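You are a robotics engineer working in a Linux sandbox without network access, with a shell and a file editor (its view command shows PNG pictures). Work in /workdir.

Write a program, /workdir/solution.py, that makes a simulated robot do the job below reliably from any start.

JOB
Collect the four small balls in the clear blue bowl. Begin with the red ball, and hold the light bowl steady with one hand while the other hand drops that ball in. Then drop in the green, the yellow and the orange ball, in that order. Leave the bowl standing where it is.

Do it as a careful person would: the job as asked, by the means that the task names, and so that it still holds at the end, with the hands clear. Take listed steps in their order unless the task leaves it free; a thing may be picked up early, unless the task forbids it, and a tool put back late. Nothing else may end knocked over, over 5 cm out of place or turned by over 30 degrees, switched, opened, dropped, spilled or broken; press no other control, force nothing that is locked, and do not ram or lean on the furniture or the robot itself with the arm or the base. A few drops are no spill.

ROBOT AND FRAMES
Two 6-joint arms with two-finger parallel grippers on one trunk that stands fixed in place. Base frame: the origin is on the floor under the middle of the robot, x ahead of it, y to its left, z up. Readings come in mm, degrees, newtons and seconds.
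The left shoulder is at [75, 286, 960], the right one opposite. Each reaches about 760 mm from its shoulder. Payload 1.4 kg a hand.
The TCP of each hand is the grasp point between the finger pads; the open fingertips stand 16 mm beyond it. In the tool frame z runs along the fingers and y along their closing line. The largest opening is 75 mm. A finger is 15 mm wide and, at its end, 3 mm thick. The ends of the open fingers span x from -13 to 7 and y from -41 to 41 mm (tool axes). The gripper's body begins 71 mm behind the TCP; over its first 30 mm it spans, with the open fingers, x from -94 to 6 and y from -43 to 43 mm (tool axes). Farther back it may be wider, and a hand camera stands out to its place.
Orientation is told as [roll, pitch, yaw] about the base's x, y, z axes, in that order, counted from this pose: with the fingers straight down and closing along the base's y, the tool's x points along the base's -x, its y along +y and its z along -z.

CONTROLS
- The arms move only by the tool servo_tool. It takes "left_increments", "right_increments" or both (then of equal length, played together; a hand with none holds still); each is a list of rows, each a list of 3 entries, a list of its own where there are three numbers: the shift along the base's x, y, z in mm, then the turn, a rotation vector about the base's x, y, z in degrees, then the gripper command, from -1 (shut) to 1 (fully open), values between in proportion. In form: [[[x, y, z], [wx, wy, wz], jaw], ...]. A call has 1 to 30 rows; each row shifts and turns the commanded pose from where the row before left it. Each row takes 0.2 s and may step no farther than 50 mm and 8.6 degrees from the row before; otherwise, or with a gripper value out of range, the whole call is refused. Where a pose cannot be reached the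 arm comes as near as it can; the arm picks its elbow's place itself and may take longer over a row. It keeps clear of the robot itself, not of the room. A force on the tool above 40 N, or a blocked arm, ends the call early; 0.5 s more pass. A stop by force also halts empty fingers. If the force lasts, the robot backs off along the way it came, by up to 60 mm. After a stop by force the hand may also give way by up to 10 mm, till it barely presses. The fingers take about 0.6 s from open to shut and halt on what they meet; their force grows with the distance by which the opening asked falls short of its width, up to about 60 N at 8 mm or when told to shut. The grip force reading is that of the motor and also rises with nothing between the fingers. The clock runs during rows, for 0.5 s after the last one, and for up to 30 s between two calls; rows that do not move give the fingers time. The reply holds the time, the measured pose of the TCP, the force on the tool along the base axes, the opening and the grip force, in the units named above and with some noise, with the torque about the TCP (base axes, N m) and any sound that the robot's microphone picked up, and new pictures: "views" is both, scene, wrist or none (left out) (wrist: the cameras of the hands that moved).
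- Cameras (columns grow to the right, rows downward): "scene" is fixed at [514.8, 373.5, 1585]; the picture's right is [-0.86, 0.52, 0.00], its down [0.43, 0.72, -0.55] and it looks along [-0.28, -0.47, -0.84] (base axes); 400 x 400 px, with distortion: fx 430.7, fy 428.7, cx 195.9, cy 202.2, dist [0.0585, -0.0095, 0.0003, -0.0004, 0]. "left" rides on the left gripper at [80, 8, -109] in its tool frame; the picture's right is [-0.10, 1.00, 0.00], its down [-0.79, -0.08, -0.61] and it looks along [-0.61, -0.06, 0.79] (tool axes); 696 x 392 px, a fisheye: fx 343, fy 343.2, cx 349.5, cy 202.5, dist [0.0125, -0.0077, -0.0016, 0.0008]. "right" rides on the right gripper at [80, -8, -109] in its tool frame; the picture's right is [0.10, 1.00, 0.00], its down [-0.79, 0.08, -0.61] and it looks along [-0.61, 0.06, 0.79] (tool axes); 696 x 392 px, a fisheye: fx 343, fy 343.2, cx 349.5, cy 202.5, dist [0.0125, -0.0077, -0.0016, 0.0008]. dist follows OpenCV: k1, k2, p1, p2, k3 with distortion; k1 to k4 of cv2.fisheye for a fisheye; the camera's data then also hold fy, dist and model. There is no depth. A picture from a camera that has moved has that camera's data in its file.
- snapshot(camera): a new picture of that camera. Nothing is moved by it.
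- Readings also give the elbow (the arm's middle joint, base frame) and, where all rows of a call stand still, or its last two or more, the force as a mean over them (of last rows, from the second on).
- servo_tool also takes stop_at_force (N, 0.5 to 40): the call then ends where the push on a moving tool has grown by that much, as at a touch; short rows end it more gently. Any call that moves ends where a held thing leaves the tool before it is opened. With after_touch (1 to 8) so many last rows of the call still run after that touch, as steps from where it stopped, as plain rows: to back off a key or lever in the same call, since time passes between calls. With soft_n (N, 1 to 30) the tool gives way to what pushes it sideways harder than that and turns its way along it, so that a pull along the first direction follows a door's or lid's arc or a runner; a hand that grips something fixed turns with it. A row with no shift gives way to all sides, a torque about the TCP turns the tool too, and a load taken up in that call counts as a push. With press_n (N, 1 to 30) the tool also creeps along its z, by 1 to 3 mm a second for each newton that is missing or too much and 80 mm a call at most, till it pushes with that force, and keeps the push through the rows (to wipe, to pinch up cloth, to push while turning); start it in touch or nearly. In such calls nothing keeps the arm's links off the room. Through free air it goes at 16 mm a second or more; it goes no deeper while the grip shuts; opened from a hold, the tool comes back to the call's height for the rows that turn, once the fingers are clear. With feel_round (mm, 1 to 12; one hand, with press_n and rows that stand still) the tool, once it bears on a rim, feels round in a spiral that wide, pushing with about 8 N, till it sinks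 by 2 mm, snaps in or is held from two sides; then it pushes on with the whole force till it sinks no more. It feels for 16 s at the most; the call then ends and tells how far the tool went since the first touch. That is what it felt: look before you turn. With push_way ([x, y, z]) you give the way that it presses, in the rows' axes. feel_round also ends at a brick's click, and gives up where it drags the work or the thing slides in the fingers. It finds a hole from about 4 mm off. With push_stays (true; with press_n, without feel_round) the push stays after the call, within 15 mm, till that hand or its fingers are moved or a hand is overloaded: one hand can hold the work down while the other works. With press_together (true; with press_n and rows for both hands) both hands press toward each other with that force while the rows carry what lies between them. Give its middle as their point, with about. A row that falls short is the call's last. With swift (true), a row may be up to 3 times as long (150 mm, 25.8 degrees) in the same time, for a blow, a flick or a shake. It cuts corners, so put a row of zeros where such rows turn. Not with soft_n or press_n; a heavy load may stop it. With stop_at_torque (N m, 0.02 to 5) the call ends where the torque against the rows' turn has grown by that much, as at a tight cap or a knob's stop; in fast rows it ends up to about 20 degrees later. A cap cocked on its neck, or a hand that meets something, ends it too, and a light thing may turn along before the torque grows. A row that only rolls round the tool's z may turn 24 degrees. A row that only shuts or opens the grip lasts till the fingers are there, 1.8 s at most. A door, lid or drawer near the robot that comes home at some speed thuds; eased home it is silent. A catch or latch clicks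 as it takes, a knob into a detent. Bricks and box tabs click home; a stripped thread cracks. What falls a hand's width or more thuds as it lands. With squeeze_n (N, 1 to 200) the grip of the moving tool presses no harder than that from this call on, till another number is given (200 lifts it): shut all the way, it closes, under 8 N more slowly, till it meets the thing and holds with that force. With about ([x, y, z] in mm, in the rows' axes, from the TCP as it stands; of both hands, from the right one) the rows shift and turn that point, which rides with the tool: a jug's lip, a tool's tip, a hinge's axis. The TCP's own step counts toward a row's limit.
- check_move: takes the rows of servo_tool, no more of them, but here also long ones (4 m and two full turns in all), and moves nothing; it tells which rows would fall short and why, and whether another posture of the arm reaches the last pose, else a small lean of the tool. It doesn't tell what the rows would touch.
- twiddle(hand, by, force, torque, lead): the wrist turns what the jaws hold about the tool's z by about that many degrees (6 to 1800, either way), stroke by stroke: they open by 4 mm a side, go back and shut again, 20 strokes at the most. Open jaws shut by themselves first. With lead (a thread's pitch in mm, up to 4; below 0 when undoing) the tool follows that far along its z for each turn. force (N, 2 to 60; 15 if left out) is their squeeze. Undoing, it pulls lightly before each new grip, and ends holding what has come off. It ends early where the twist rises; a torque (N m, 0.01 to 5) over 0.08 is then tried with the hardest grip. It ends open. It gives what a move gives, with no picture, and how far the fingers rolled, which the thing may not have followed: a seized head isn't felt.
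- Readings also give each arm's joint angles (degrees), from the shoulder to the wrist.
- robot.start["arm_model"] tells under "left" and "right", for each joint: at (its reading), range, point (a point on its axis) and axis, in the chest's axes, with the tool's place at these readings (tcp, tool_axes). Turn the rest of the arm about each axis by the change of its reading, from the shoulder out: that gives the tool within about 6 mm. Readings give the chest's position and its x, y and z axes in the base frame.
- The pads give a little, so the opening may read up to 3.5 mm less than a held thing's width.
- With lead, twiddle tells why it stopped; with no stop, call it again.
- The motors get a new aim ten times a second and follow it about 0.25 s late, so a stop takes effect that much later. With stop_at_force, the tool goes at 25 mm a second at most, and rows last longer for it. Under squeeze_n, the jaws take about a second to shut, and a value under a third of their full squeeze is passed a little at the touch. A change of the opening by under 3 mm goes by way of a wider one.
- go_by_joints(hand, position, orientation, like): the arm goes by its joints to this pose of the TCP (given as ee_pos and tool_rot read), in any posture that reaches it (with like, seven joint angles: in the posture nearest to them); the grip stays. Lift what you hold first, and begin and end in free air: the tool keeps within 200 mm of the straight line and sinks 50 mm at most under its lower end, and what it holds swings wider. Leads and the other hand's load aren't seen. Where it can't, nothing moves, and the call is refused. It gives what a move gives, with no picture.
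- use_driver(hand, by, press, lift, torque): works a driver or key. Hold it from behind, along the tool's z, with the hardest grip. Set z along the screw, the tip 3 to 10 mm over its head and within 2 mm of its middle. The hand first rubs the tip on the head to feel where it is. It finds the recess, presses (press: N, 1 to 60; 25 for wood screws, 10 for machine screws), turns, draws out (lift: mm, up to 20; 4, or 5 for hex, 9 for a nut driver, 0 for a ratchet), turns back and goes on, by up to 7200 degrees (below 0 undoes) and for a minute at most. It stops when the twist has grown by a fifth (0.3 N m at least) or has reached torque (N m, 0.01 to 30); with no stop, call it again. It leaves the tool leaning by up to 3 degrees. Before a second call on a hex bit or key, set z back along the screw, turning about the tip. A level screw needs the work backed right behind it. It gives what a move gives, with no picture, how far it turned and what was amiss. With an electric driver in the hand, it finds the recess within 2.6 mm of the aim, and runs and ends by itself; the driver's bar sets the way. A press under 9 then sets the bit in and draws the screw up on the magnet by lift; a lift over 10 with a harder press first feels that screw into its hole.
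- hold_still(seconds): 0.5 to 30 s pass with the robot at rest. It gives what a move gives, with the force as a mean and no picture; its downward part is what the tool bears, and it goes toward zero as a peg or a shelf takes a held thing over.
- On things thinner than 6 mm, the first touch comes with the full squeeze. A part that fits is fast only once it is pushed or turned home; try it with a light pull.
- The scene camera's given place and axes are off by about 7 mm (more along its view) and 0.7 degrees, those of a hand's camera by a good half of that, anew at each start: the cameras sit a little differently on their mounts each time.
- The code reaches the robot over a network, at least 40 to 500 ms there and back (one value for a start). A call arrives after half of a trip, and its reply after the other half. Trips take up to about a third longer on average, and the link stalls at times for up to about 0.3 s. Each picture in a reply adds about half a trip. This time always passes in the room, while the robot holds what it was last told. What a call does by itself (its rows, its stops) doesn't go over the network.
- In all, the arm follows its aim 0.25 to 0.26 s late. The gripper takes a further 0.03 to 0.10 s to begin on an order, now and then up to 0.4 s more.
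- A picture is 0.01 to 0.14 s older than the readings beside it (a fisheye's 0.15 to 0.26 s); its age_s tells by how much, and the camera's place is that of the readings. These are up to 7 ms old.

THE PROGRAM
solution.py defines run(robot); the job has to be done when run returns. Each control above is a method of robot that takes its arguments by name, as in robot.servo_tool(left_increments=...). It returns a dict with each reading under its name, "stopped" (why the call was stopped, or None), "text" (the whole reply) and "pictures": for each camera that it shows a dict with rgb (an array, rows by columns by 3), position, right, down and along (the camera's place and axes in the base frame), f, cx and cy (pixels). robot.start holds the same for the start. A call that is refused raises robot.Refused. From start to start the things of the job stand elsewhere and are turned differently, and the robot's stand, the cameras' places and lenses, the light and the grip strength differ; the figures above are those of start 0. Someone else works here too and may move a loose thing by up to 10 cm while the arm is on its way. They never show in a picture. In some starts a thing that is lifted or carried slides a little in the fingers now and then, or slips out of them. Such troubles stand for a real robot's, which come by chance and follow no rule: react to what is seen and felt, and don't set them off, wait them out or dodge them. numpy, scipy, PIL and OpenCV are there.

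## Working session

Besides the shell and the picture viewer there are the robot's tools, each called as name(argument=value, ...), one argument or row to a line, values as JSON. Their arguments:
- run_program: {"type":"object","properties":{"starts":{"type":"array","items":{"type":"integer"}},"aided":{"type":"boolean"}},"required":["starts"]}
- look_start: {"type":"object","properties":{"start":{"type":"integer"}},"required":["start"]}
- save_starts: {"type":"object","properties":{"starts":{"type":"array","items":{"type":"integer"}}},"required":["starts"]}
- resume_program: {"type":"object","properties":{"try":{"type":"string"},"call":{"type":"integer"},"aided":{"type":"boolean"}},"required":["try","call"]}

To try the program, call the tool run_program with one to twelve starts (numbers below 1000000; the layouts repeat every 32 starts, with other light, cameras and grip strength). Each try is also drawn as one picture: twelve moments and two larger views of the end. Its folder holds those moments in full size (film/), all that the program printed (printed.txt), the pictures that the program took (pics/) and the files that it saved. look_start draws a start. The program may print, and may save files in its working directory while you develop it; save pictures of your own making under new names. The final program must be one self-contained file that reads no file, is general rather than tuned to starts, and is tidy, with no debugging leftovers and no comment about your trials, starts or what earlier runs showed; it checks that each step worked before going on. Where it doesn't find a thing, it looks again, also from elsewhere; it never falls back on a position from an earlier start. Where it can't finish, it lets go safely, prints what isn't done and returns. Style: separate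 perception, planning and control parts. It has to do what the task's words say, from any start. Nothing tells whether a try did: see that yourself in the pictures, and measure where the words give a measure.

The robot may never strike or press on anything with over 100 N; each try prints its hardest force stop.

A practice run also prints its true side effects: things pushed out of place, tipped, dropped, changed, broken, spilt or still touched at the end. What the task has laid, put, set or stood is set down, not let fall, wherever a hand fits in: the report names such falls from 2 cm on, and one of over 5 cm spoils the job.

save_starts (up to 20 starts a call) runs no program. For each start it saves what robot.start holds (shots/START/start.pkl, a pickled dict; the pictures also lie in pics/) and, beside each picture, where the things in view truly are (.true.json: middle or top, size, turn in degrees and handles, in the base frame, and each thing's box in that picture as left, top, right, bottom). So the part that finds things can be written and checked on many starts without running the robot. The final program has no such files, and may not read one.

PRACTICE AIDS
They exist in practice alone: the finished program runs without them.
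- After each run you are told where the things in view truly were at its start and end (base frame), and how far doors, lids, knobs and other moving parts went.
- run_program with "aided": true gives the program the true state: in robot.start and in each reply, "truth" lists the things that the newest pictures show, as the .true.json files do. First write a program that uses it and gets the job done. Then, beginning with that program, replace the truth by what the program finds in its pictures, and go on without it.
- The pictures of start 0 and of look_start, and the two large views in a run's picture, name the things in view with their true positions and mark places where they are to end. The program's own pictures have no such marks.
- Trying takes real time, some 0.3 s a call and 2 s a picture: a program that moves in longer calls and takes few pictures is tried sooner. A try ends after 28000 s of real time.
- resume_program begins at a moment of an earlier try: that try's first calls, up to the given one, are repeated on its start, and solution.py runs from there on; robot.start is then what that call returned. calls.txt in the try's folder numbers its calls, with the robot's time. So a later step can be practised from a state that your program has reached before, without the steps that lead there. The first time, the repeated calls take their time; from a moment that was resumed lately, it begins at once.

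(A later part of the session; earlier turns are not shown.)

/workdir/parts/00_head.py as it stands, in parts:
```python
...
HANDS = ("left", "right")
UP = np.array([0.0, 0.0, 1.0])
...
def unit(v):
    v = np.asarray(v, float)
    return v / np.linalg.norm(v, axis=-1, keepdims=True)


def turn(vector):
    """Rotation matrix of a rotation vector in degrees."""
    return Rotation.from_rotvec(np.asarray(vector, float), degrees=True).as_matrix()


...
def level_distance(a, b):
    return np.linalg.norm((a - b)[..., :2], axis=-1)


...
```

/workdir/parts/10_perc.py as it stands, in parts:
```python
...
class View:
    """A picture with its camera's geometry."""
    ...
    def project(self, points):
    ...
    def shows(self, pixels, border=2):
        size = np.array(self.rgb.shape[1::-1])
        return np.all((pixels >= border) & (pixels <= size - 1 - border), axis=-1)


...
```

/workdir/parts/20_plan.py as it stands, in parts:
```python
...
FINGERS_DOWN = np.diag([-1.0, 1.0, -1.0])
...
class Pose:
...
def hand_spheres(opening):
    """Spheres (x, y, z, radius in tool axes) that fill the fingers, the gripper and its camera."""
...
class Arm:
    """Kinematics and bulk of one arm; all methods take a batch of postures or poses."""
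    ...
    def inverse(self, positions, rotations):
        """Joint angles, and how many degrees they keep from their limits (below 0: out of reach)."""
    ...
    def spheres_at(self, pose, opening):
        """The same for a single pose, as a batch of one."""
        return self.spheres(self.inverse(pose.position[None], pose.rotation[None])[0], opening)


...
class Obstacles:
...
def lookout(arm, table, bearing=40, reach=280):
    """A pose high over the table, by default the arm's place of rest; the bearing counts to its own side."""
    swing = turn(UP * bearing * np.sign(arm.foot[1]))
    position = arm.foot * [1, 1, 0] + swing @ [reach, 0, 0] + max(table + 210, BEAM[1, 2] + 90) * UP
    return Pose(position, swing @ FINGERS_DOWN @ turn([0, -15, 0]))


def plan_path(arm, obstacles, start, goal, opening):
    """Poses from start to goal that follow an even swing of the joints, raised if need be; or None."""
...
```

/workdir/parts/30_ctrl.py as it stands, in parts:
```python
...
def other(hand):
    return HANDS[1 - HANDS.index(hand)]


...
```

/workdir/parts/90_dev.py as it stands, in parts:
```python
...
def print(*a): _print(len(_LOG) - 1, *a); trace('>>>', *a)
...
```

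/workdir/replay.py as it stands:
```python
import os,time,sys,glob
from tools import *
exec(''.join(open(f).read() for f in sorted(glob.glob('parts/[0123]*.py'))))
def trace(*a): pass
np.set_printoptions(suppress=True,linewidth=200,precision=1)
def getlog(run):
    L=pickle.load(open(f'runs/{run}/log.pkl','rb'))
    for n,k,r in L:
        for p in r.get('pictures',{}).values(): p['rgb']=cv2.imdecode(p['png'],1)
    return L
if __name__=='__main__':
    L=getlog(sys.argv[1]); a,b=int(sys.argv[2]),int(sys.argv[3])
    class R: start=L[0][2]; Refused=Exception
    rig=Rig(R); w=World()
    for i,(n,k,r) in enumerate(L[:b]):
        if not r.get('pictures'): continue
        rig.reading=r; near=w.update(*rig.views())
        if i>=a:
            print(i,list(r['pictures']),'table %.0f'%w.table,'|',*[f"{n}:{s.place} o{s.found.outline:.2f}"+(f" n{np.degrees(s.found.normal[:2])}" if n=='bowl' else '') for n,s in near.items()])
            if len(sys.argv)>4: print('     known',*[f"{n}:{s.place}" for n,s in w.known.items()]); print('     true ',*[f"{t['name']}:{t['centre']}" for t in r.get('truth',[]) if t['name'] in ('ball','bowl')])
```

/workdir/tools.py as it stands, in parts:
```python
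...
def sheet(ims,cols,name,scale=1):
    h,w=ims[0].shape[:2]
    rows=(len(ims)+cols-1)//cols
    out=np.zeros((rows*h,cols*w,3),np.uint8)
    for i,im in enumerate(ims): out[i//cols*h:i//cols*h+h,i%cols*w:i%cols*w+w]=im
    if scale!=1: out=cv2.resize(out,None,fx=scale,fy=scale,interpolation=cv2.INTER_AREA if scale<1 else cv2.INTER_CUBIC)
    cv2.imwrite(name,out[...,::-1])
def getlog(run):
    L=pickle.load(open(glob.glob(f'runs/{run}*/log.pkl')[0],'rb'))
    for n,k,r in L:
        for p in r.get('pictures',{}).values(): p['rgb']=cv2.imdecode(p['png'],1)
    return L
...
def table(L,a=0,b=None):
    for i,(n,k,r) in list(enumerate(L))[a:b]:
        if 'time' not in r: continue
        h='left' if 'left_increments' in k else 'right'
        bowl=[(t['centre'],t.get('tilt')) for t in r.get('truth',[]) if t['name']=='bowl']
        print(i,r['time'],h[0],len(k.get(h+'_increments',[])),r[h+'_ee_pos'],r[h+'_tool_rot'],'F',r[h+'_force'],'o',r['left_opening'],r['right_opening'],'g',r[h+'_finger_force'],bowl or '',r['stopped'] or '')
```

run_program(
  starts=[19,20,21,22,23,24,25,26,27,28,29,30],
)

```text
start 19: the program ran to its end; ended at 180 s after 63 calls; force stops 0; side effects: none; picture: runs/007_start19/film.png
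truly, at the start (base frame, mm): ball middle [424.0, -122.0, 753.0], turned 82.0 degrees; bowl middle [400.0, -4.0, 778.0], turned 108.0 degrees; ball middle [463.0, 253.0, 753.0], turned 91.0 degrees; ball middle [317.0, -214.0, 753.0], turned 34.0 degrees; ball middle [364.0, 146.0, 753.0], turned 51.0 degrees
truly, at the end (base frame, mm): ball middle [403.0, -27.0, 757.0], turned -131.0 degrees; bowl middle [399.0, -2.0, 778.0], turned 108.0 degrees; ball middle [383.0, 15.0, 757.0], turned 47.0 degrees; ball middle [375.0, -10.0, 757.0], turned 110.0 degrees; ball middle [407.0, 3.0, 757.0], turned -76.0 degrees; ball tray middle [575.0, -485.0, 753.0], turned -90.0 degrees
63 All four balls are in the bowl.

start 20: the program ran to its end; ended at 188 s after 64 calls; force stops 0; side effects: none; picture: runs/007_start20/film.png
truly, at the start (base frame, mm): ball middle [521.0, -235.0, 753.0], turned 166.0 degrees; bowl middle [395.0, -75.0, 778.0], turned -77.0 degrees; ball middle [507.0, 134.0, 753.0], turned -125.0 degrees; ball middle [422.0, -245.0, 753.0], turned -25.0 degrees; ball middle [395.0, 186.0, 753.0], turned -102.0 degrees
truly, at the end (base frame, mm): ball middle [406.0, -98.0, 757.0], turned -172.0 degrees; bowl middle [395.0, -75.0, 778.0], turned -77.0 degrees; ball middle [381.0, -54.0, 757.0], turned -135.0 degrees; ball middle [415.0, -63.0, 757.0], turned -115.0 degrees; ball middle [374.0, -85.0, 757.0], turned -42.0 degrees; ball tray middle [675.0, -485.0, 753.0], turned -90.0 degrees
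64 All four balls are in the bowl.

start 21: the program ran to its end; ended at 221 s after 64 calls; force stops 0; side effects: none; picture: runs/007_start21/film.png
truly, at the start (base frame, mm): ball middle [403.0, -201.0, 753.0], turned 24.0 degrees; bowl middle [337.0, -79.0, 778.0], turned 2.0 degrees; ball middle [302.0, 127.0, 753.0], turned 83.0 degrees; ball middle [284.0, -246.0, 753.0], turned 115.0 degrees; ball middle [476.0, 102.0, 753.0], turned 68.0 degrees
truly, at the end (base frame, mm): ball middle [342.0, -60.0, 757.0], turned -60.0 degrees; bowl middle [333.0, -84.0, 778.0], turned 1.0 degrees; ball middle [318.0, -79.0, 757.0], turned 39.0 degrees; ball middle [357.0, -86.0, 757.0], turned 18.0 degrees; ball middle [327.0, -104.0, 757.0], turned 121.0 degrees; ball tray middle [575.0, -535.0, 753.0], turned -90.0 degrees
64 All four balls are in the bowl.

start 22: the program ran to its end; ended at 182 s after 64 calls; force stops 0; side effects: none; picture: runs/007_start22/film.png
truly, at the start (base frame, mm): ball middle [418.0, -118.0, 753.0], turned -40.0 degrees; bowl middle [407.0, 6.0, 778.0], turned -77.0 degrees; ball middle [426.0, 122.0, 753.0], turned 111.0 degrees; ball middle [370.0, -234.0, 753.0], turned -23.0 degrees; ball middle [403.0, 307.0, 753.0], turned 44.0 degrees
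truly, at the end (base frame, mm): ball middle [426.0, -12.0, 757.0], turned 137.0 degrees; bowl middle [407.0, 5.0, 778.0], turned -75.0 degrees; ball middle [408.0, 30.0, 757.0], turned 31.0 degrees; ball middle [383.0, 11.0, 757.0], turned 109.0 degrees; ball middle [407.0, 5.0, 764.0], turned -8.0 degrees; ball tray middle [625.0, -485.0, 753.0], turned -90.0 degrees
64 All four balls are in the bowl.

start 23: the program ran to its end; ended at 199 s after 64 calls; force stops 0; side effects: none; picture: runs/007_start23/film.png
truly, at the start (base frame, mm): ball middle [510.0, -147.0, 753.0], turned -138.0 degrees; bowl middle [348.0, 23.0, 778.0], turned 106.0 degrees; ball middle [451.0, 140.0, 753.0], turned 25.0 degrees; ball middle [451.0, -180.0, 753.0], turned -20.0 degrees; ball middle [338.0, 268.0, 753.0], turned -110.0 degrees; ball tray middle [625.0, -485.0, 753.0], turned -90.0 degrees
truly, at the end (base frame, mm): ball middle [336.0, -3.0, 757.0], turned 142.0 degrees; bowl middle [346.0, 21.0, 778.0], turned 105.0 degrees; ball middle [347.0, 46.0, 757.0], turned 1.0 degrees; ball middle [365.0, 20.0, 757.0], turned 122.0 degrees; ball middle [321.0, 24.0, 757.0], turned -95.0 degrees; ball tray middle [625.0, -485.0, 753.0], turned -90.0 degrees
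64 All four balls are in the bowl.

start 24: the program ran to its end; ended at 180 s after 63 calls; force stops 0; side effects: none; picture: runs/007_start24/film.png
truly, at the start (base frame, mm): ball middle [401.0, -203.0, 753.0], turned 97.0 degrees; bowl middle [386.0, 24.0, 778.0], turned -58.0 degrees; ball middle [521.0, 77.0, 753.0], turned -71.0 degrees; ball middle [529.0, -247.0, 753.0], turned 63.0 degrees; ball middle [507.0, 214.0, 753.0], turned 31.0 degrees
truly, at the end (base frame, mm): ball middle [375.0, 46.0, 757.0], turned 68.0 degrees; bowl middle [386.0, 23.0, 778.0], turned -57.0 degrees; ball middle [400.0, 2.0, 757.0], turned 115.0 degrees; ball middle [367.0, 6.0, 757.0], turned 166.0 degrees; ball middle [406.0, 31.0, 757.0], turned -150.0 degrees; ball tray middle [625.0, -535.0, 753.0], turned -90.0 degrees
63 All four balls are in the bowl.

start 25: the program ran to its end; ended at 174 s after 63 calls; force stops 0; side effects: none; picture: runs/007_start25/film.png
truly, at the start (base frame, mm): ball middle [503.0, -210.0, 753.0], turned -53.0 degrees; bowl middle [398.0, 14.0, 778.0], turned 118.0 degrees; ball middle [513.0, 260.0, 753.0], turned -52.0 degrees; ball middle [451.0, -217.0, 753.0], turned -102.0 degrees; ball middle [408.0, 225.0, 753.0], turned -92.0 degrees; ball tray middle [625.0, -485.0, 753.0], turned -90.0 degrees
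truly, at the end (base frame, mm): ball middle [421.0, 5.0, 757.0], turned -120.0 degrees; bowl middle [396.0, 13.0, 778.0], turned 117.0 degrees; ball middle [388.0, 37.0, 757.0], turned 143.0 degrees; ball middle [371.0, 8.0, 757.0], turned -98.0 degrees; ball middle [396.0, 13.0, 764.0], turned -98.0 degrees; ball tray middle [625.0, -485.0, 753.0], turned -90.0 degrees
63 All four balls are in the bowl.

start 26: the program ran to its end; ended at 203 s after 63 calls; force stops 0; side effects: none; picture: runs/007_start26/film.png
truly, at the start (base frame, mm): ball middle [404.0, -168.0, 753.0], turned -24.0 degrees; bowl middle [344.0, -62.0, 778.0], turned -176.0 degrees; ball middle [393.0, 131.0, 753.0], turned -58.0 degrees; ball middle [496.0, -120.0, 753.0], turned 93.0 degrees; ball middle [358.0, 238.0, 753.0], turned 45.0 degrees
truly, at the end (base frame, mm): ball middle [349.0, -87.0, 757.0], turned -25.0 degrees; bowl middle [342.0, -62.0, 778.0], turned -177.0 degrees; ball middle [317.0, -57.0, 757.0], turned -164.0 degrees; ball middle [365.0, -51.0, 758.0], turned -150.0 degrees; ball middle [342.0, -62.0, 763.0], turned 13.0 degrees; ball tray middle [625.0, -485.0, 753.0], turned -90.0 degrees
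63 All four balls are in the bowl.

start 27: the program ran to its end; ended at 205 s after 65 calls; force stops 0; side effects: none; picture: runs/007_start27/film.png
truly, at the start (base frame, mm): ball middle [581.0, -61.0, 753.0], turned 172.0 degrees; bowl middle [413.0, -1.0, 778.0], turned 165.0 degrees; ball middle [469.0, 231.0, 753.0], turned -27.0 degrees; ball middle [486.0, -211.0, 753.0], turned -9.0 degrees; ball middle [426.0, 367.0, 753.0], turned -35.0 degrees
truly, at the end (base frame, mm): ball middle [419.0, -23.0, 757.0], turned -85.0 degrees; bowl middle [409.0, -3.0, 778.0], turned 161.0 degrees; ball middle [399.0, 21.0, 757.0], turned 96.0 degrees; ball middle [386.0, -9.0, 757.0], turned 82.0 degrees; ball middle [427.0, 10.0, 757.0], turned -30.0 degrees
65 All four balls are in the bowl.

start 28: the program ran to its end; ended at 179 s after 64 calls; force stops 0; side effects: none; picture: runs/007_start28/film.png
truly, at the start (base frame, mm): ball middle [524.0, -261.0, 753.0], turned 38.0 degrees; bowl middle [409.0, 95.0, 778.0], turned -23.0 degrees; ball middle [433.0, 228.0, 753.0], turned -126.0 degrees; ball middle [426.0, -261.0, 753.0], turned 37.0 degrees; ball middle [445.0, 317.0, 753.0], turned 116.0 degrees; ball tray middle [625.0, -535.0, 753.0], turned -90.0 degrees
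truly, at the end (base frame, mm): ball middle [404.0, 69.0, 757.0], turned -42.0 degrees; bowl middle [408.0, 95.0, 778.0], turned -24.0 degrees; ball middle [383.0, 91.0, 757.0], turned 54.0 degrees; ball middle [424.0, 115.0, 757.0], turned -173.0 degrees; ball middle [430.0, 85.0, 757.0], turned -25.0 degrees; ball tray middle [625.0, -535.0, 753.0], turned -90.0 degrees
64 All four balls are in the bowl.

start 29: the program ran to its end; ended at 182 s after 67 calls; force stops 0; side effects: none; picture: runs/007_start29/film.png
truly, at the start (base frame, mm): ball middle [554.0, -215.0, 753.0], turned -56.0 degrees; bowl middle [451.0, 79.0, 778.0], turned -42.0 degrees; ball middle [529.0, 281.0, 753.0], turned -113.0 degrees; ball middle [517.0, -293.0, 753.0], turned -83.0 degrees; ball middle [561.0, 353.0, 753.0], turned 21.0 degrees
truly, at the end (base frame, mm): ball middle [471.0, 64.0, 757.0], turned -139.0 degrees; bowl middle [450.0, 79.0, 778.0], turned -42.0 degrees; ball middle [433.0, 98.0, 757.0], turned -149.0 degrees; ball middle [430.0, 63.0, 757.0], turned -57.0 degrees; ball middle [467.0, 96.0, 757.0], turned -87.0 degrees
67 All four balls are in the bowl.

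start 30: the program ran to its end; ended at 181 s after 65 calls; force stops 0; side effects: none; picture: runs/007_start30/film.png
truly, at the start (base frame, mm): ball middle [428.0, -148.0, 753.0], turned 70.0 degrees; bowl middle [424.0, -14.0, 778.0], turned 103.0 degrees; ball middle [498.0, 234.0, 753.0], turned -4.0 degrees; ball middle [504.0, -210.0, 753.0], turned 17.0 degrees; ball middle [471.0, 160.0, 753.0], turned -2.0 degrees
truly, at the end (base frame, mm): ball middle [427.0, -37.0, 757.0], turned 52.0 degrees; bowl middle [423.0, -12.0, 778.0], turned 104.0 degrees; ball middle [403.0, 4.0, 757.0], turned -62.0 degrees; ball middle [404.0, -23.0, 757.0], turned 66.0 degrees; ball middle [443.0, -16.0, 757.0], turned -160.0 degrees
65 All four balls are in the bowl.
```

run_program(
  starts=[31,71,134,1031,2049,5250,10307,40004,123461,500008,777769,999978],
)

```text
start 31: the program ran to its end; ended at 186 s after 66 calls; force stops 0; side effects: none; picture: runs/008_start31/film.png
truly, at the start (base frame, mm): ball middle [352.0, -120.0, 753.0], turned -57.0 degrees; bowl middle [471.0, -12.0, 778.0], turned -2.0 degrees; ball middle [401.0, 134.0, 753.0], turned 88.0 degrees; ball middle [530.0, -328.0, 753.0], turned -175.0 degrees; ball middle [386.0, 242.0, 753.0], turned 74.0 degrees
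truly, at the end (base frame, mm): ball middle [468.0, 11.0, 757.0], turned 106.0 degrees; bowl middle [467.0, -15.0, 778.0], turned -4.0 degrees; ball middle [472.0, -41.0, 757.0], turned -26.0 degrees; ball middle [443.0, -24.0, 757.0], turned -141.0 degrees; ball middle [473.0, -15.0, 762.0], turned 3.0 degrees; ball tray middle [625.0, -485.0, 753.0], turned -90.0 degrees
66 All four balls are in the bowl.

start 71: the program ran to its end; ended at 189 s after 68 calls; force stops 0; side effects: none; picture: runs/008_start71/film.png
truly, at the start (base frame, mm): ball middle [392.0, 85.0, 753.0], turned -55.0 degrees; bowl middle [231.0, 202.0, 778.0], turned 100.0 degrees; ball middle [83.0, 499.0, 753.0], turned 84.0 degrees; ball middle [320.0, 94.0, 753.0], turned 135.0 degrees; ball middle [247.0, 398.0, 753.0], turned -48.0 degrees; plastic table sheet middle [548.0, 477.0, 741.0], its own corners [[33.0, 686.0, 740.0], [768.0, -53.0, 740.0], [1084.0, 265.0, 740.0], [473.0, 878.0, 740.0]], 100% lying open
truly, at the end (base frame, mm): ball middle [219.0, 200.0, 757.0], turned -116.0 degrees; bowl middle [230.0, 199.0, 778.0], turned 100.0 degrees; ball middle [320.0, 94.0, 753.0], turned 135.0 degrees; ball middle [247.0, 398.0, 753.0], turned -48.0 degrees; plastic table sheet middle [548.0, 477.0, 741.0], its own corners [[33.0, 686.0, 740.0], [768.0, -53.0, 740.0], [1084.0, 265.0, 740.0], [473.0, 878.0, 740.0]], 100% lying open
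truly, parts that move: laptop enter key slides from 0 (shut) to 2 (open) mm: -0 at the start, -0 to -0 on the way, -0 at the end
67 Stopping: the green ball is nowhere to be seen.
68 Not in the bowl: green, yellow, orange.

start 134: the program ran to its end; ended at 190 s after 63 calls; force stops 0; side effects: none; picture: runs/008_start134/film.png
truly, at the start (base frame, mm): ball middle [588.0, -178.0, 753.0], turned -21.0 degrees; bowl middle [378.0, -32.0, 778.0], turned -29.0 degrees; ball middle [416.0, 195.0, 753.0], turned 147.0 degrees; ball middle [617.0, -283.0, 753.0], turned 107.0 degrees; ball middle [476.0, 110.0, 753.0], turned 82.0 degrees
truly, at the end (base frame, mm): ball middle [385.0, -10.0, 757.0], turned -2.0 degrees; bowl middle [376.0, -35.0, 778.0], turned -29.0 degrees; ball middle [356.0, -50.0, 757.0], turned 146.0 degrees; ball middle [386.0, -48.0, 757.0], turned -112.0 degrees; ball middle [368.0, -28.0, 766.0], turned 47.0 degrees; webcam plug middle [563.0, 548.0, 757.0], turned -35.0 degrees; laptop enter key middle [551.0, 627.0, 768.0], slid to -0.0 (shut 0.0, open 2.0); depth camera plug middle [632.0, 541.0, 756.0], turned 55.0 degrees
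truly, parts that move: laptop enter key slides from 0 (shut) to 2 (open) mm: -0 at the start, -0 to -0 on the way, -0 at the end; laptop power button slides from 0 (shut) to 1 (open) mm: -0 at the start, -0 to -0 on the way, -0 at the end
63 All four balls are in the bowl.

start 1031: the program ran to its end; ended at 183 s after 62 calls; force stops 0; side effects: none; picture: runs/008_start1031/film.png
truly, at the start (base frame, mm): ball middle [392.0, 85.0, 753.0], turned -55.0 degrees; bowl middle [231.0, 202.0, 778.0], turned 100.0 degrees; ball middle [83.0, 499.0, 753.0], turned 84.0 degrees; ball middle [320.0, 94.0, 753.0], turned 135.0 degrees; ball middle [247.0, 398.0, 753.0], turned -48.0 degrees; plastic table sheet middle [548.0, 477.0, 741.0], its own corners [[33.0, 686.0, 740.0], [768.0, -53.0, 740.0], [1084.0, 265.0, 740.0], [473.0, 878.0, 740.0]], 100% lying open
truly, at the end (base frame, mm): ball middle [236.0, 221.0, 757.0], turned 63.0 degrees; bowl middle [230.0, 198.0, 778.0], turned 100.0 degrees; ball middle [217.0, 180.0, 757.0], turned -5.0 degrees; ball middle [245.0, 183.0, 757.0], turned -53.0 degrees; ball middle [229.0, 199.0, 771.0], turned -137.0 degrees; plastic table sheet middle [548.0, 477.0, 741.0], its own corners [[33.0, 686.0, 740.0], [768.0, -53.0, 740.0], [1084.0, 265.0, 740.0], [473.0, 878.0, 740.0]], 100% lying open
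62 All four balls are in the bowl.

start 2049: the program ran to its end; ended at 190 s after 63 calls; force stops 0; side effects: none; picture: runs/008_start2049/film.png
truly, at the start (base frame, mm): ball middle [357.0, -227.0, 753.0], turned 4.0 degrees; bowl middle [353.0, -81.0, 778.0], turned 166.0 degrees; ball middle [393.0, 147.0, 753.0], turned -93.0 degrees; ball middle [312.0, -243.0, 753.0], turned 98.0 degrees; ball middle [316.0, 265.0, 753.0], turned -75.0 degrees
truly, at the end (base frame, mm): ball middle [365.0, -60.0, 757.0], turned 56.0 degrees; bowl middle [353.0, -83.0, 778.0], turned 167.0 degrees; ball middle [348.0, -108.0, 757.0], turned 79.0 degrees; ball middle [362.0, -86.0, 761.0], turned 129.0 degrees; ball middle [336.0, -81.0, 757.0], turned -137.0 degrees; ball tray middle [575.0, -485.0, 753.0], turned -90.0 degrees
63 All four balls are in the bowl.

start 5250: the program ran to its end; ended at 175 s after 64 calls; force stops 0; side effects: none; picture: runs/008_start5250/film.png
truly, at the start (base frame, mm): ball middle [396.0, -157.0, 753.0], turned -33.0 degrees; bowl middle [361.0, 86.0, 778.0], turned 22.0 degrees; ball middle [527.0, 138.0, 753.0], turned -114.0 degrees; ball middle [445.0, -259.0, 753.0], turned -78.0 degrees; ball middle [443.0, 259.0, 753.0], turned 86.0 degrees
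truly, at the end (base frame, mm): ball middle [381.0, 103.0, 757.0], turned -22.0 degrees; bowl middle [364.0, 85.0, 778.0], turned 27.0 degrees; ball middle [382.0, 71.0, 757.0], turned -96.0 degrees; ball middle [349.0, 68.0, 757.0], turned -45.0 degrees; ball middle [356.0, 94.0, 757.0], turned 118.0 degrees; ball tray middle [625.0, -485.0, 753.0], turned -90.0 degrees
64 All four balls are in the bowl.

start 10307: the program ran to its end; ended at 194 s after 65 calls; force stops 0; side effects: none; picture: runs/008_start10307/film.png
truly, at the start (base frame, mm): ball middle [560.0, -191.0, 753.0], turned 76.0 degrees; bowl middle [471.0, -43.0, 778.0], turned 65.0 degrees; ball middle [506.0, 97.0, 753.0], turned 107.0 degrees; ball middle [391.0, -173.0, 753.0], turned 160.0 degrees; ball middle [394.0, 96.0, 753.0], turned 165.0 degrees
truly, at the end (base frame, mm): ball middle [459.0, -70.0, 757.0], turned -8.0 degrees; bowl middle [474.0, -50.0, 778.0], turned 63.0 degrees; ball middle [495.0, -64.0, 757.0], turned 50.0 degrees; ball middle [484.0, -35.0, 757.0], turned 153.0 degrees; ball middle [475.0, -55.0, 771.0], turned -145.0 degrees
65 All four balls are in the bowl.

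start 40004: the program ran to its end; ended at 204 s after 63 calls; force stops 0; side effects: none; picture: runs/008_start40004/film.png
truly, at the start (base frame, mm): ball middle [504.0, -156.0, 753.0], turned -175.0 degrees; bowl middle [349.0, 88.0, 778.0], turned 167.0 degrees; ball middle [424.0, 269.0, 753.0], turned 161.0 degrees; ball middle [321.0, -262.0, 753.0], turned 118.0 degrees; ball middle [486.0, 302.0, 753.0], turned 78.0 degrees; ball tray middle [625.0, -485.0, 753.0], turned -90.0 degrees
truly, at the end (base frame, mm): ball middle [369.0, 105.0, 757.0], turned 101.0 degrees; bowl middle [350.0, 87.0, 778.0], turned 171.0 degrees; ball middle [341.0, 111.0, 757.0], turned -136.0 degrees; ball middle [355.0, 82.0, 757.0], turned 150.0 degrees; ball middle [326.0, 86.0, 757.0], turned -26.0 degrees; ball tray middle [625.0, -485.0, 753.0], turned -90.0 degrees
63 All four balls are in the bowl.

start 123461: the program ran to its end; ended at 179 s after 64 calls; force stops 0; side effects: none; picture: runs/008_start123461/film.png
truly, at the start (base frame, mm): ball middle [406.0, -181.0, 753.0], turned -24.0 degrees; bowl middle [429.0, -59.0, 778.0], turned -76.0 degrees; ball middle [489.0, 71.0, 753.0], turned 173.0 degrees; ball middle [440.0, -370.0, 753.0], turned -10.0 degrees; ball middle [528.0, 215.0, 753.0], turned -63.0 degrees
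truly, at the end (base frame, mm): ball middle [420.0, -85.0, 757.0], turned -4.0 degrees; bowl middle [427.0, -63.0, 778.0], turned -76.0 degrees; ball middle [451.0, -62.0, 757.0], turned -132.0 degrees; ball middle [435.0, -41.0, 757.0], turned -108.0 degrees; ball middle [405.0, -63.0, 757.0], turned -146.0 degrees
64 All four balls are in the bowl.

start 500008: the program ran to its end; ended at 181 s after 65 calls; force stops 0; side effects: none; picture: runs/008_start500008/film.png
truly, at the start (base frame, mm): ball middle [527.0, -187.0, 753.0], turned 16.0 degrees; bowl middle [421.0, 53.0, 778.0], turned -59.0 degrees; ball middle [420.0, 240.0, 753.0], turned 25.0 degrees; ball middle [374.0, -142.0, 753.0], turned 3.0 degrees; ball middle [564.0, 146.0, 753.0], turned -126.0 degrees
truly, at the end (base frame, mm): ball middle [436.0, 32.0, 757.0], turned 69.0 degrees; bowl middle [421.0, 52.0, 778.0], turned -58.0 degrees; ball middle [406.0, 71.0, 757.0], turned 49.0 degrees; ball middle [407.0, 33.0, 757.0], turned -41.0 degrees; ball middle [436.0, 68.0, 757.0], turned 79.0 degrees
65 All four balls are in the bowl.

start 777769: the program ran to its end; ended at 194 s after 63 calls; force stops 0; side effects: none; picture: runs/008_start777769/film.png
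truly, at the start (base frame, mm): ball middle [466.0, -158.0, 753.0], turned -132.0 degrees; bowl middle [372.0, 80.0, 778.0], turned 18.0 degrees; ball middle [507.0, 276.0, 753.0], turned -103.0 degrees; ball middle [493.0, -298.0, 753.0], turned -105.0 degrees; ball middle [424.0, 354.0, 753.0], turned -16.0 degrees; ball tray middle [625.0, -485.0, 753.0], turned -90.0 degrees
truly, at the end (base frame, mm): ball middle [359.0, 100.0, 757.0], turned -169.0 degrees; bowl middle [370.0, 78.0, 778.0], turned 17.0 degrees; ball middle [375.0, 56.0, 757.0], turned 175.0 degrees; ball middle [349.0, 65.0, 757.0], turned -110.0 degrees; ball middle [389.0, 90.0, 757.0], turned -81.0 degrees; ball tray middle [625.0, -485.0, 753.0], turned -90.0 degrees
63 All four balls are in the bowl.

start 999978: the program ran to its end; ended at 209 s after 73 calls; force stops 0; side effects: none; picture: runs/008_start999978/film.png
truly, at the start (base frame, mm): ball middle [494.0, -319.0, 753.0], turned 135.0 degrees; bowl middle [514.0, -68.0, 778.0], turned 165.0 degrees; ball middle [433.0, 82.0, 753.0], turned 22.0 degrees; ball middle [394.0, -223.0, 753.0], turned 4.0 degrees; ball middle [455.0, 322.0, 753.0], turned -152.0 degrees
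truly, at the end (base frame, mm): ball middle [513.0, -47.0, 757.0], turned -155.0 degrees; bowl middle [513.0, -73.0, 778.0], turned 164.0 degrees; ball middle [534.0, -88.0, 757.0], turned 105.0 degrees; ball middle [510.0, -73.0, 757.0], turned 70.0 degrees; ball middle [510.0, -100.0, 759.0], turned 150.0 degrees
73 All four balls are in the bowl.
```

```bash
cd /workdir && cat runs/008_start71/trace.txt | cut -c1-200; python3 -c "
from tools import *
L=getlog('008_start71'); table(L,20,45)
print([ (i,list(r.get('pictures',{}))) for i,(n,k,r) in enumerate(L) if r.get('pictures')])
" | cut -c1-1200; grep -A14 'left bowl 0.75\|>>>' runs/008_start999978/trace.txt | head -5; grep -c settle runs/00[78]*/trace.txt | tr '\n' ' '
```

```text
    2 {'left': 111}
    3 left bowl 0.75 [-12.8 -11.1  78.8]
    5 left bowl 0.37 [-13.8   5.6  64. ]
    6 left bowl 0 [-6.5  2.9 29.2]
    7 left bowl settle [-0.1  2.9 -1.8]
    8 {'right': 95}
    9 right red 0.45 [  7.2   9.8 114.8]
    11 right red 0.13 [12.7  2.6 46.8]
    12 right red 0 [-2.7 -1.6  6.6]
    13 right red settle [-0.  -1.8  2. ]
    16 right bowl 0.55 [ 3.5  2.1 58.9]
    17 right bowl 0 [ -7.  -11.4  46.5]
    18 right drop [ 1.9 -3.9 -3.3] None
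    67 >>> Stopping: the green ball is nowhere to be seen.
    68 >>> Not in the bowl: green, yellow, orange.
20 73.2 r 7 [210.8, 201.4, 865.0] [12.5, 7.6, -15.1] F [-0.5, -0.1, -2.6] o 5.0 36.2 g 0.0  
21 79.1 r 22 [280.8, -477.9, 967.1] [1.3, -15.1, -40.0] F [2.9, -1.7, 0.7] o 5.0 74.6 g 0.0  
22 80.2 r 2 [280.3, -478.1, 967.0] [1.3, -15.1, -40.0] F [3.3, -2.2, -0.3] o 5.0 74.6 g 0.2  
23 82.4 l 3 [219.8, 257.3, 814.1] [-20.1, 11.3, -3.4] F [0.1, 0.6, 0.6] o 30.1 74.6 g 0.0  
24 84.3 l 6 [220.3, 281.0, 893.9] [-19.9, 11.8, -3.2] F [0.6, -2.4, -2.7] o 30.1 74.6 g 0.2  
25 86.8 l 9 [274.3, 476.2, 959.1] [0.3, -14.3, 39.2] F [-0.3, -2.4, -2.6] o 74.6 74.6 g 0.0  
26 87.9 l 2 [274.1, 476.6, 959.1] [0.3, -14.4, 39.3] F [-0.6, -0.9, -1.5] o 74.6 74.6 g 0.0  
27 90.7 l 7 [390.3, 303.6, 961.7] [0.2, -15.9, 0.1] F [-3.9, 1.0, -1.7] o 74.6 74.6 g 0.0  
28 91.8 l 2 [390.4, 303.6, 961.8] [0.2, -15.9, 0.1] F [-3.3, 0.8, -2.2] o 74.6 74.6 g 0.1  
29 94.7 l 7 [279.0, 480.9, 957.4] [0.3, -15.1, 40.0] F [3.1, 2.2, 1.3] o 74.6 74.6 g 0.0  
30 96.8 r 7 [384.3, -302.4, 959.6] [-0.2, -14.7, 0.0] F [-3.7, -0.7, -0.9] o 74.6 74.6 g 0.0  
31 97.9 r 2 [385.0, -302.4, 959.8] [-0.2, -14.9, 0.1] F [-4.3, 0.5, -0.9] o 74.6 74.6 g 0.0  
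32 100.7 r 7 [279.2, -481.0, 958.9] [-0.5, -14.8, -39.4] F [5.5, -3.4, 2.8] o 74.6 74.6 g 0.1  
33 104.0 l 13 [292.3, 66.2, 958.8] [-0.6, -15.3, -44.9] F [-3.8, 4.7, -2.5] o 74.6 74.6 g 0.1  
34 105.1 l 2 [292.2, 66.0, 959.0] [-0.6, -15.3, -44.9] F [-2.2, 4.2, -1.6] o 74.6 74.6 g 0.1  
35 109.0 l 13 [276.1, 481.4, 959.2] [0.3, -14.8, 39.9] F [4.9, 2.8, 2.5] o 74.6 74.6 g 0.1  
36 112.3 r 13 [291.1, -68.7, 958.3] [0.3, -15.2, 44.3] F [-1.8, -2.4, -1.4] o 74.6 74.6 g 0.1  
37 113.4 r 2 [291.6, -68.1, 958.6] [0.4, -15.2, 44.4] F [-2.1, -1.9, -1.4] o 74.6 74.6 g 0.0  
38 117.6 r 13 [274.4, -477.2, 959.2] [-0.4, -14.9, -39.3] F [0.7, -1.4, -0.1] o 74.6 74.6 g 0.0  
39 121.0 l 13 [482.2, 102.4, 959.2] [-0.1, -15.4, -25.1] F [-12.0, 5.6, -4.4] o 74.6 74.6 g 0.0  
40 122.1 l 2 [482.3, 102.4, 959.3] [-0.1, -15.4, -25.1] F [-6.0, 2.9, -2.3] o 74.6 74.6 g 0.1  
41 126.0 l 13 [274.9, 476.5, 955.9] [0.1, -14.7, 40.3] F [4.7, 1.2, 1.4] o 74.6 74.6 g 0.0  
42 129.3 r 13 [486.1, -101.4, 962.6] [0.4, -16.0, 24.5] F [-11.7, -6.6, -4.6] o 74.6 74.6 g 0.2  
43 130.4 r 2 [486.3, -101.5, 963.1] [0.4, -16.1, 24.5] F [-5.8, -2.3, -2.8] o 74.6 74.6 g 0.1  
44 134.5 r 13 [274.7, -482.4, 950.9] [-0.4, -14.0, -39.6] F [3.2, -3.5, 1.9] o 74.6 74.6 g 0.1  
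[(0, ['scene', 'right', 'left']), (1, ['left']), (2, ['right']), (3, ['scene', 'left']), (5, ['left']), (6, ['left']), (7, ['left']), (8, ['left']), (9, ['scene', 'right']), (11, ['right']), (12, ['right']), (13, ['right']), (16, ['scene', 'right']), (17, ['right']), (18, ['right']), (20, ['scene', 'right']), (22, ['scene', 'right']), (26, ['scene', 'left']), (28, ['scene', 'left']), (31, ['scene', 'right']), (34, ['scene', 'left']), (37, ['scene', 'right']), (40, ['scene', 'left']), (43, ['scene', 'right']), (46, ['scene', 'left']), (49, ['scene', 'right']), (52, ['scene', 'left']), (55, ['scene', 'right']), (58, ['scene', 'left']), (61, ['scene', 'right']), (64, ['scene', 'left']), (67, ['scene', 'right'])]
    3 left bowl 0.75 [35.7 -4.5 71.4]
    5 left bowl 0.37 [38.1  5.2 57.7]
    6 left bowl 0 [17.2  1.2 26. ]
    7 left bowl settle [-0.3  1.9  0.8]
    8 {'right': 64}
runs/007_start19/trace.txt:5 runs/007_start20/trace.txt:6 runs/007_start21/trace.txt:6 runs/007_start22/trace.txt:6 runs/007_start23/trace.txt:6 runs/007_start24/trace.txt:5 runs/007_start25/trace.txt:5 runs/007_start26/trace.txt:5 runs/007_start27/trace.txt:6 runs/007_start28/trace.txt:5 runs/007_start29/trace.txt:6 runs/007_start30/trace.txt:7 runs/008_start10307/trace.txt:7 runs/008_start1031/trace.txt:5 runs/008_start123461/trace.txt:6 runs/008_start134/trace.txt:5 runs/008_start2049/trace.txt:5 runs/008_start31/trace.txt:7 runs/008_start40004/trace.txt:5 runs/008_start500008/trace.txt:5 runs/008_start5250/trace.txt:5 runs/008_start71/trace.txt:2 runs/008_start777769/trace.txt:5 runs/008_start999978/trace.txt:6 
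```

View /workdir/runs/008_start71/film.png

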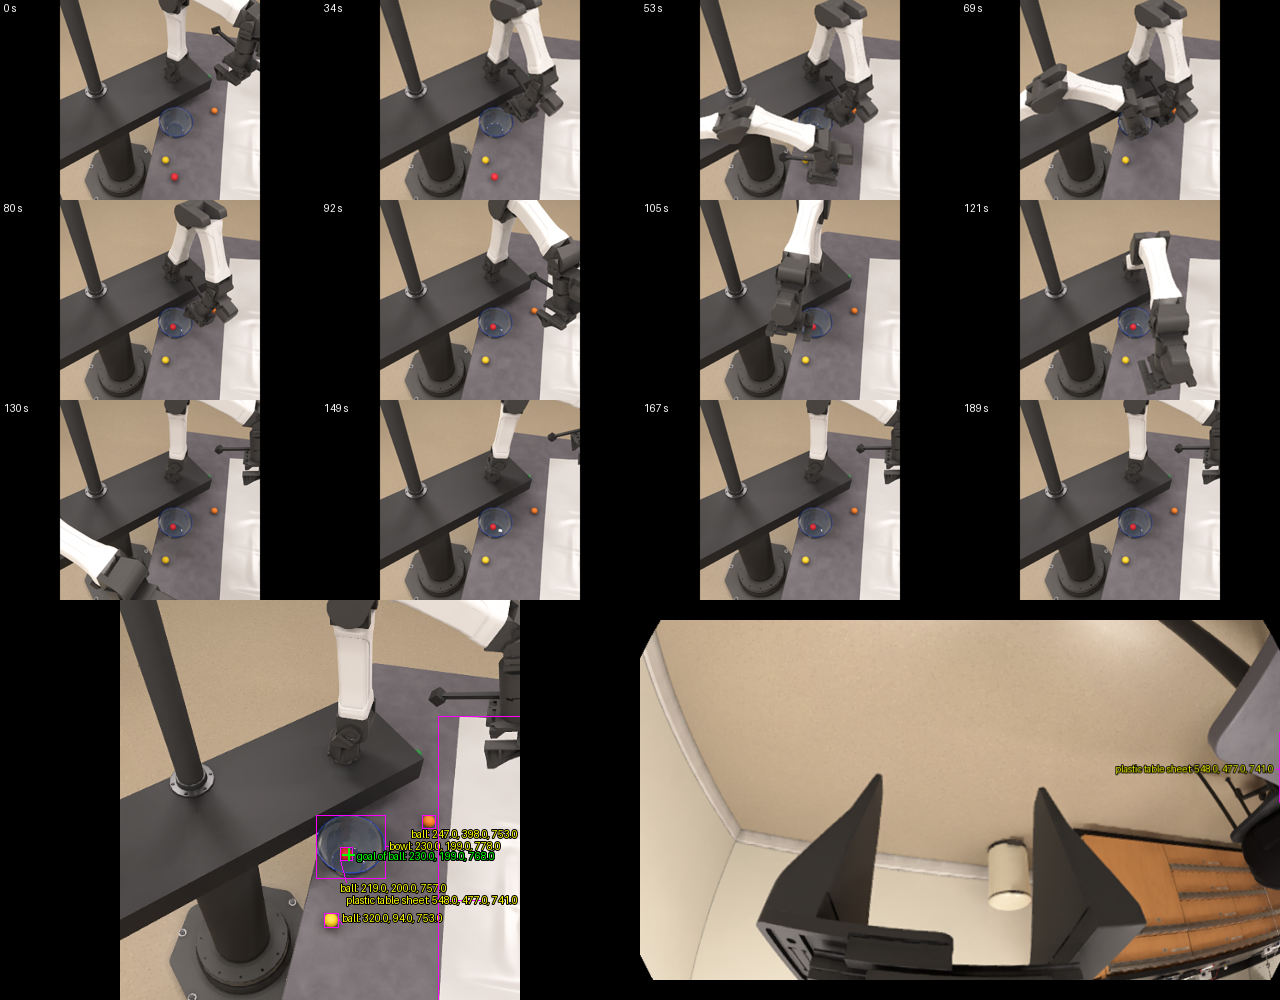

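```bash
cd /workdir && cat > ev12.py <<'EOF'
from replay import *
L=getlog('008_start71'); d=L[0][2]
arms={h:Arm(d['arm_model'][h],d['chest position'],d['chest axes']) for h in HANDS}
def look_pose(arm,bearing,reach,spin,pitch,z=950):
    side=np.sign(arm.foot[1]); swing=turn(UP*bearing*side)
    return Pose(arm.foot*[1,1,0]+swing@[reach,0,0]+z*UP, turn(UP*spin*side)@swing@FINGERS_DOWN@turn([0,-pitch,0]))
def cam(h,pose):
    p=d['pictures'][h]; v=View(p); P0=Pose(np.array(d[h+'_ee_pos']),Rotation.from_euler('xyz',d[h+'_tool_rot'],degrees=True).as_matrix()@FINGERS_DOWN)
    R=pose.rotation@P0.rotation.T; v.origin=pose.position+R@(v.origin-P0.position); v.axes=v.axes@R.T; return v
xs,ys=np.meshgrid(np.arange(-100,760,10),np.arange(-900,901,10),indexing='ij'); G=np.stack([xs,ys,np.full(xs.shape,753)],-1).reshape(-1,3).astype(float)
want=(np.minimum(*[level_distance(G,a.foot) for a in arms.values()])<620)&~((G[:,0]<185)&(abs(G[:,1])<455))&(G[:,0]>-20)
def seen(h,pose):
    v=cam(h,pose); ok=v.shows(v.project(G),14)&((G-v.origin)@v.axes[2]>0)&(np.linalg.norm(G-v.origin,axis=1)<520)
    D=unit(G-v.origin); S=hand_spheres(75)[:57]; C=pose.position+S[:,:3]@pose.rotation.T-v.origin
    ang=np.arccos(np.clip(D@unit(C).T,-1,1)); ok&=np.all(ang>np.arcsin(np.minimum(S[:,3]/np.linalg.norm(C,axis=1),1))+0.035,axis=1)
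    for z in (795,825,855):
        q=v.origin+D*((z-v.origin[2])/D[:,2])[:,None]; ok&=~((q[:,0]<175)&(q[:,0]>-75)&(abs(q[:,1])<445))
    return ok
def cover(poses):
    cnt=np.zeros(len(G))
    for p in poses:
        row=[]
        for h in HANDS:
            pose=look_pose(arms[h],*p); q,room=arms[h].inverse(pose.position[None],pose.rotation[None])
            ob=Obstacles(np.array([5000,0,740.]),[],arms[other(h)].spheres_at(lookout(arms[other(h)],740),75))
            path=plan_path(arms[h],ob,lookout(arms[h],740),pose,75)
            if path: cnt+=seen(h,pose)
            row.append((round(room[0]),bool(path)))
        print(p,row,'cover %.3f twice %.3f'%((cnt[want]>0).mean(),(cnt[want]>1).mean()))
    im=np.zeros((len(G),3),np.uint8); im[want]=[255,0,0]; im[want&(cnt==1)]=[200,200,0]; im[want&(cnt>1)]=[0,160,0]
    return cv2.resize(im.reshape(*xs.shape,3)[::-1,::-1],None,fx=3,fy=3,interpolation=0)
a=cover([(40,280,0,15),(0,330,0,15),(-45,330,0,15),(-25,470,0,15),(20,450,0,15),(60,330,0,15),(95,300,0,15),(-70,300,0,15)])
b=cover([(40,280,0,15),(40,300,90,0),(-5,300,90,0),(-5,300,-90,0),(-45,300,-90,0),(40,300,-90,0),(85,300,90,0),(85,300,-90,0),(-40,400,0,0),(15,400,0,0),(70,400,0,0)])
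sheet([a,b],2,'view/a.png')
EOF
python3 ev12.py
```

```text
(40, 280, 0, 15) [(34, True), (34, True)] cover 0.446 twice 0.000
(0, 330, 0, 15) [(33, True), (33, True)] cover 0.612 twice 0.255
(-45, 330, 0, 15) [(33, True), (33, True)] cover 0.713 twice 0.333
(-25, 470, 0, 15) [(17, True), (17, True)] cover 0.741 twice 0.388
(20, 450, 0, 15) [(22, True), (22, True)] cover 0.766 twice 0.444
(60, 330, 0, 15) [(33, True), (33, True)] cover 0.821 twice 0.633
(95, 300, 0, 15) [(34, True), (34, True)] cover 0.854 twice 0.690
(-70, 300, 0, 15) [(34, True), (34, True)] cover 0.858 twice 0.749
(40, 280, 0, 15) [(34, True), (34, True)] cover 0.446 twice 0.000
(40, 300, 90, 0) [(19, True), (19, True)] cover 0.569 twice 0.189
(-5, 300, 90, 0) [(19, True), (19, True)] cover 0.685 twice 0.344
(-5, 300, -90, 0) [(19, True), (19, True)] cover 0.822 twice 0.459
(-45, 300, -90, 0) [(19, True), (19, True)] cover 0.862 twice 0.550
(40, 300, -90, 0) [(19, True), (19, True)] cover 0.896 twice 0.598
(85, 300, 90, 0) [(19, True), (19, True)] cover 0.972 twice 0.664
(85, 300, -90, 0) [(19, True), (19, True)] cover 0.983 twice 0.756
(-40, 400, 0, 0) [(5, True), (5, True)] cover 0.996 twice 0.819
(15, 400, 0, 0) [(5, True), (5, True)] cover 0.996 twice 0.911
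(70, 400, 0, 0) [(5, True), (5, True)] cover 0.999 twice 0.956
```

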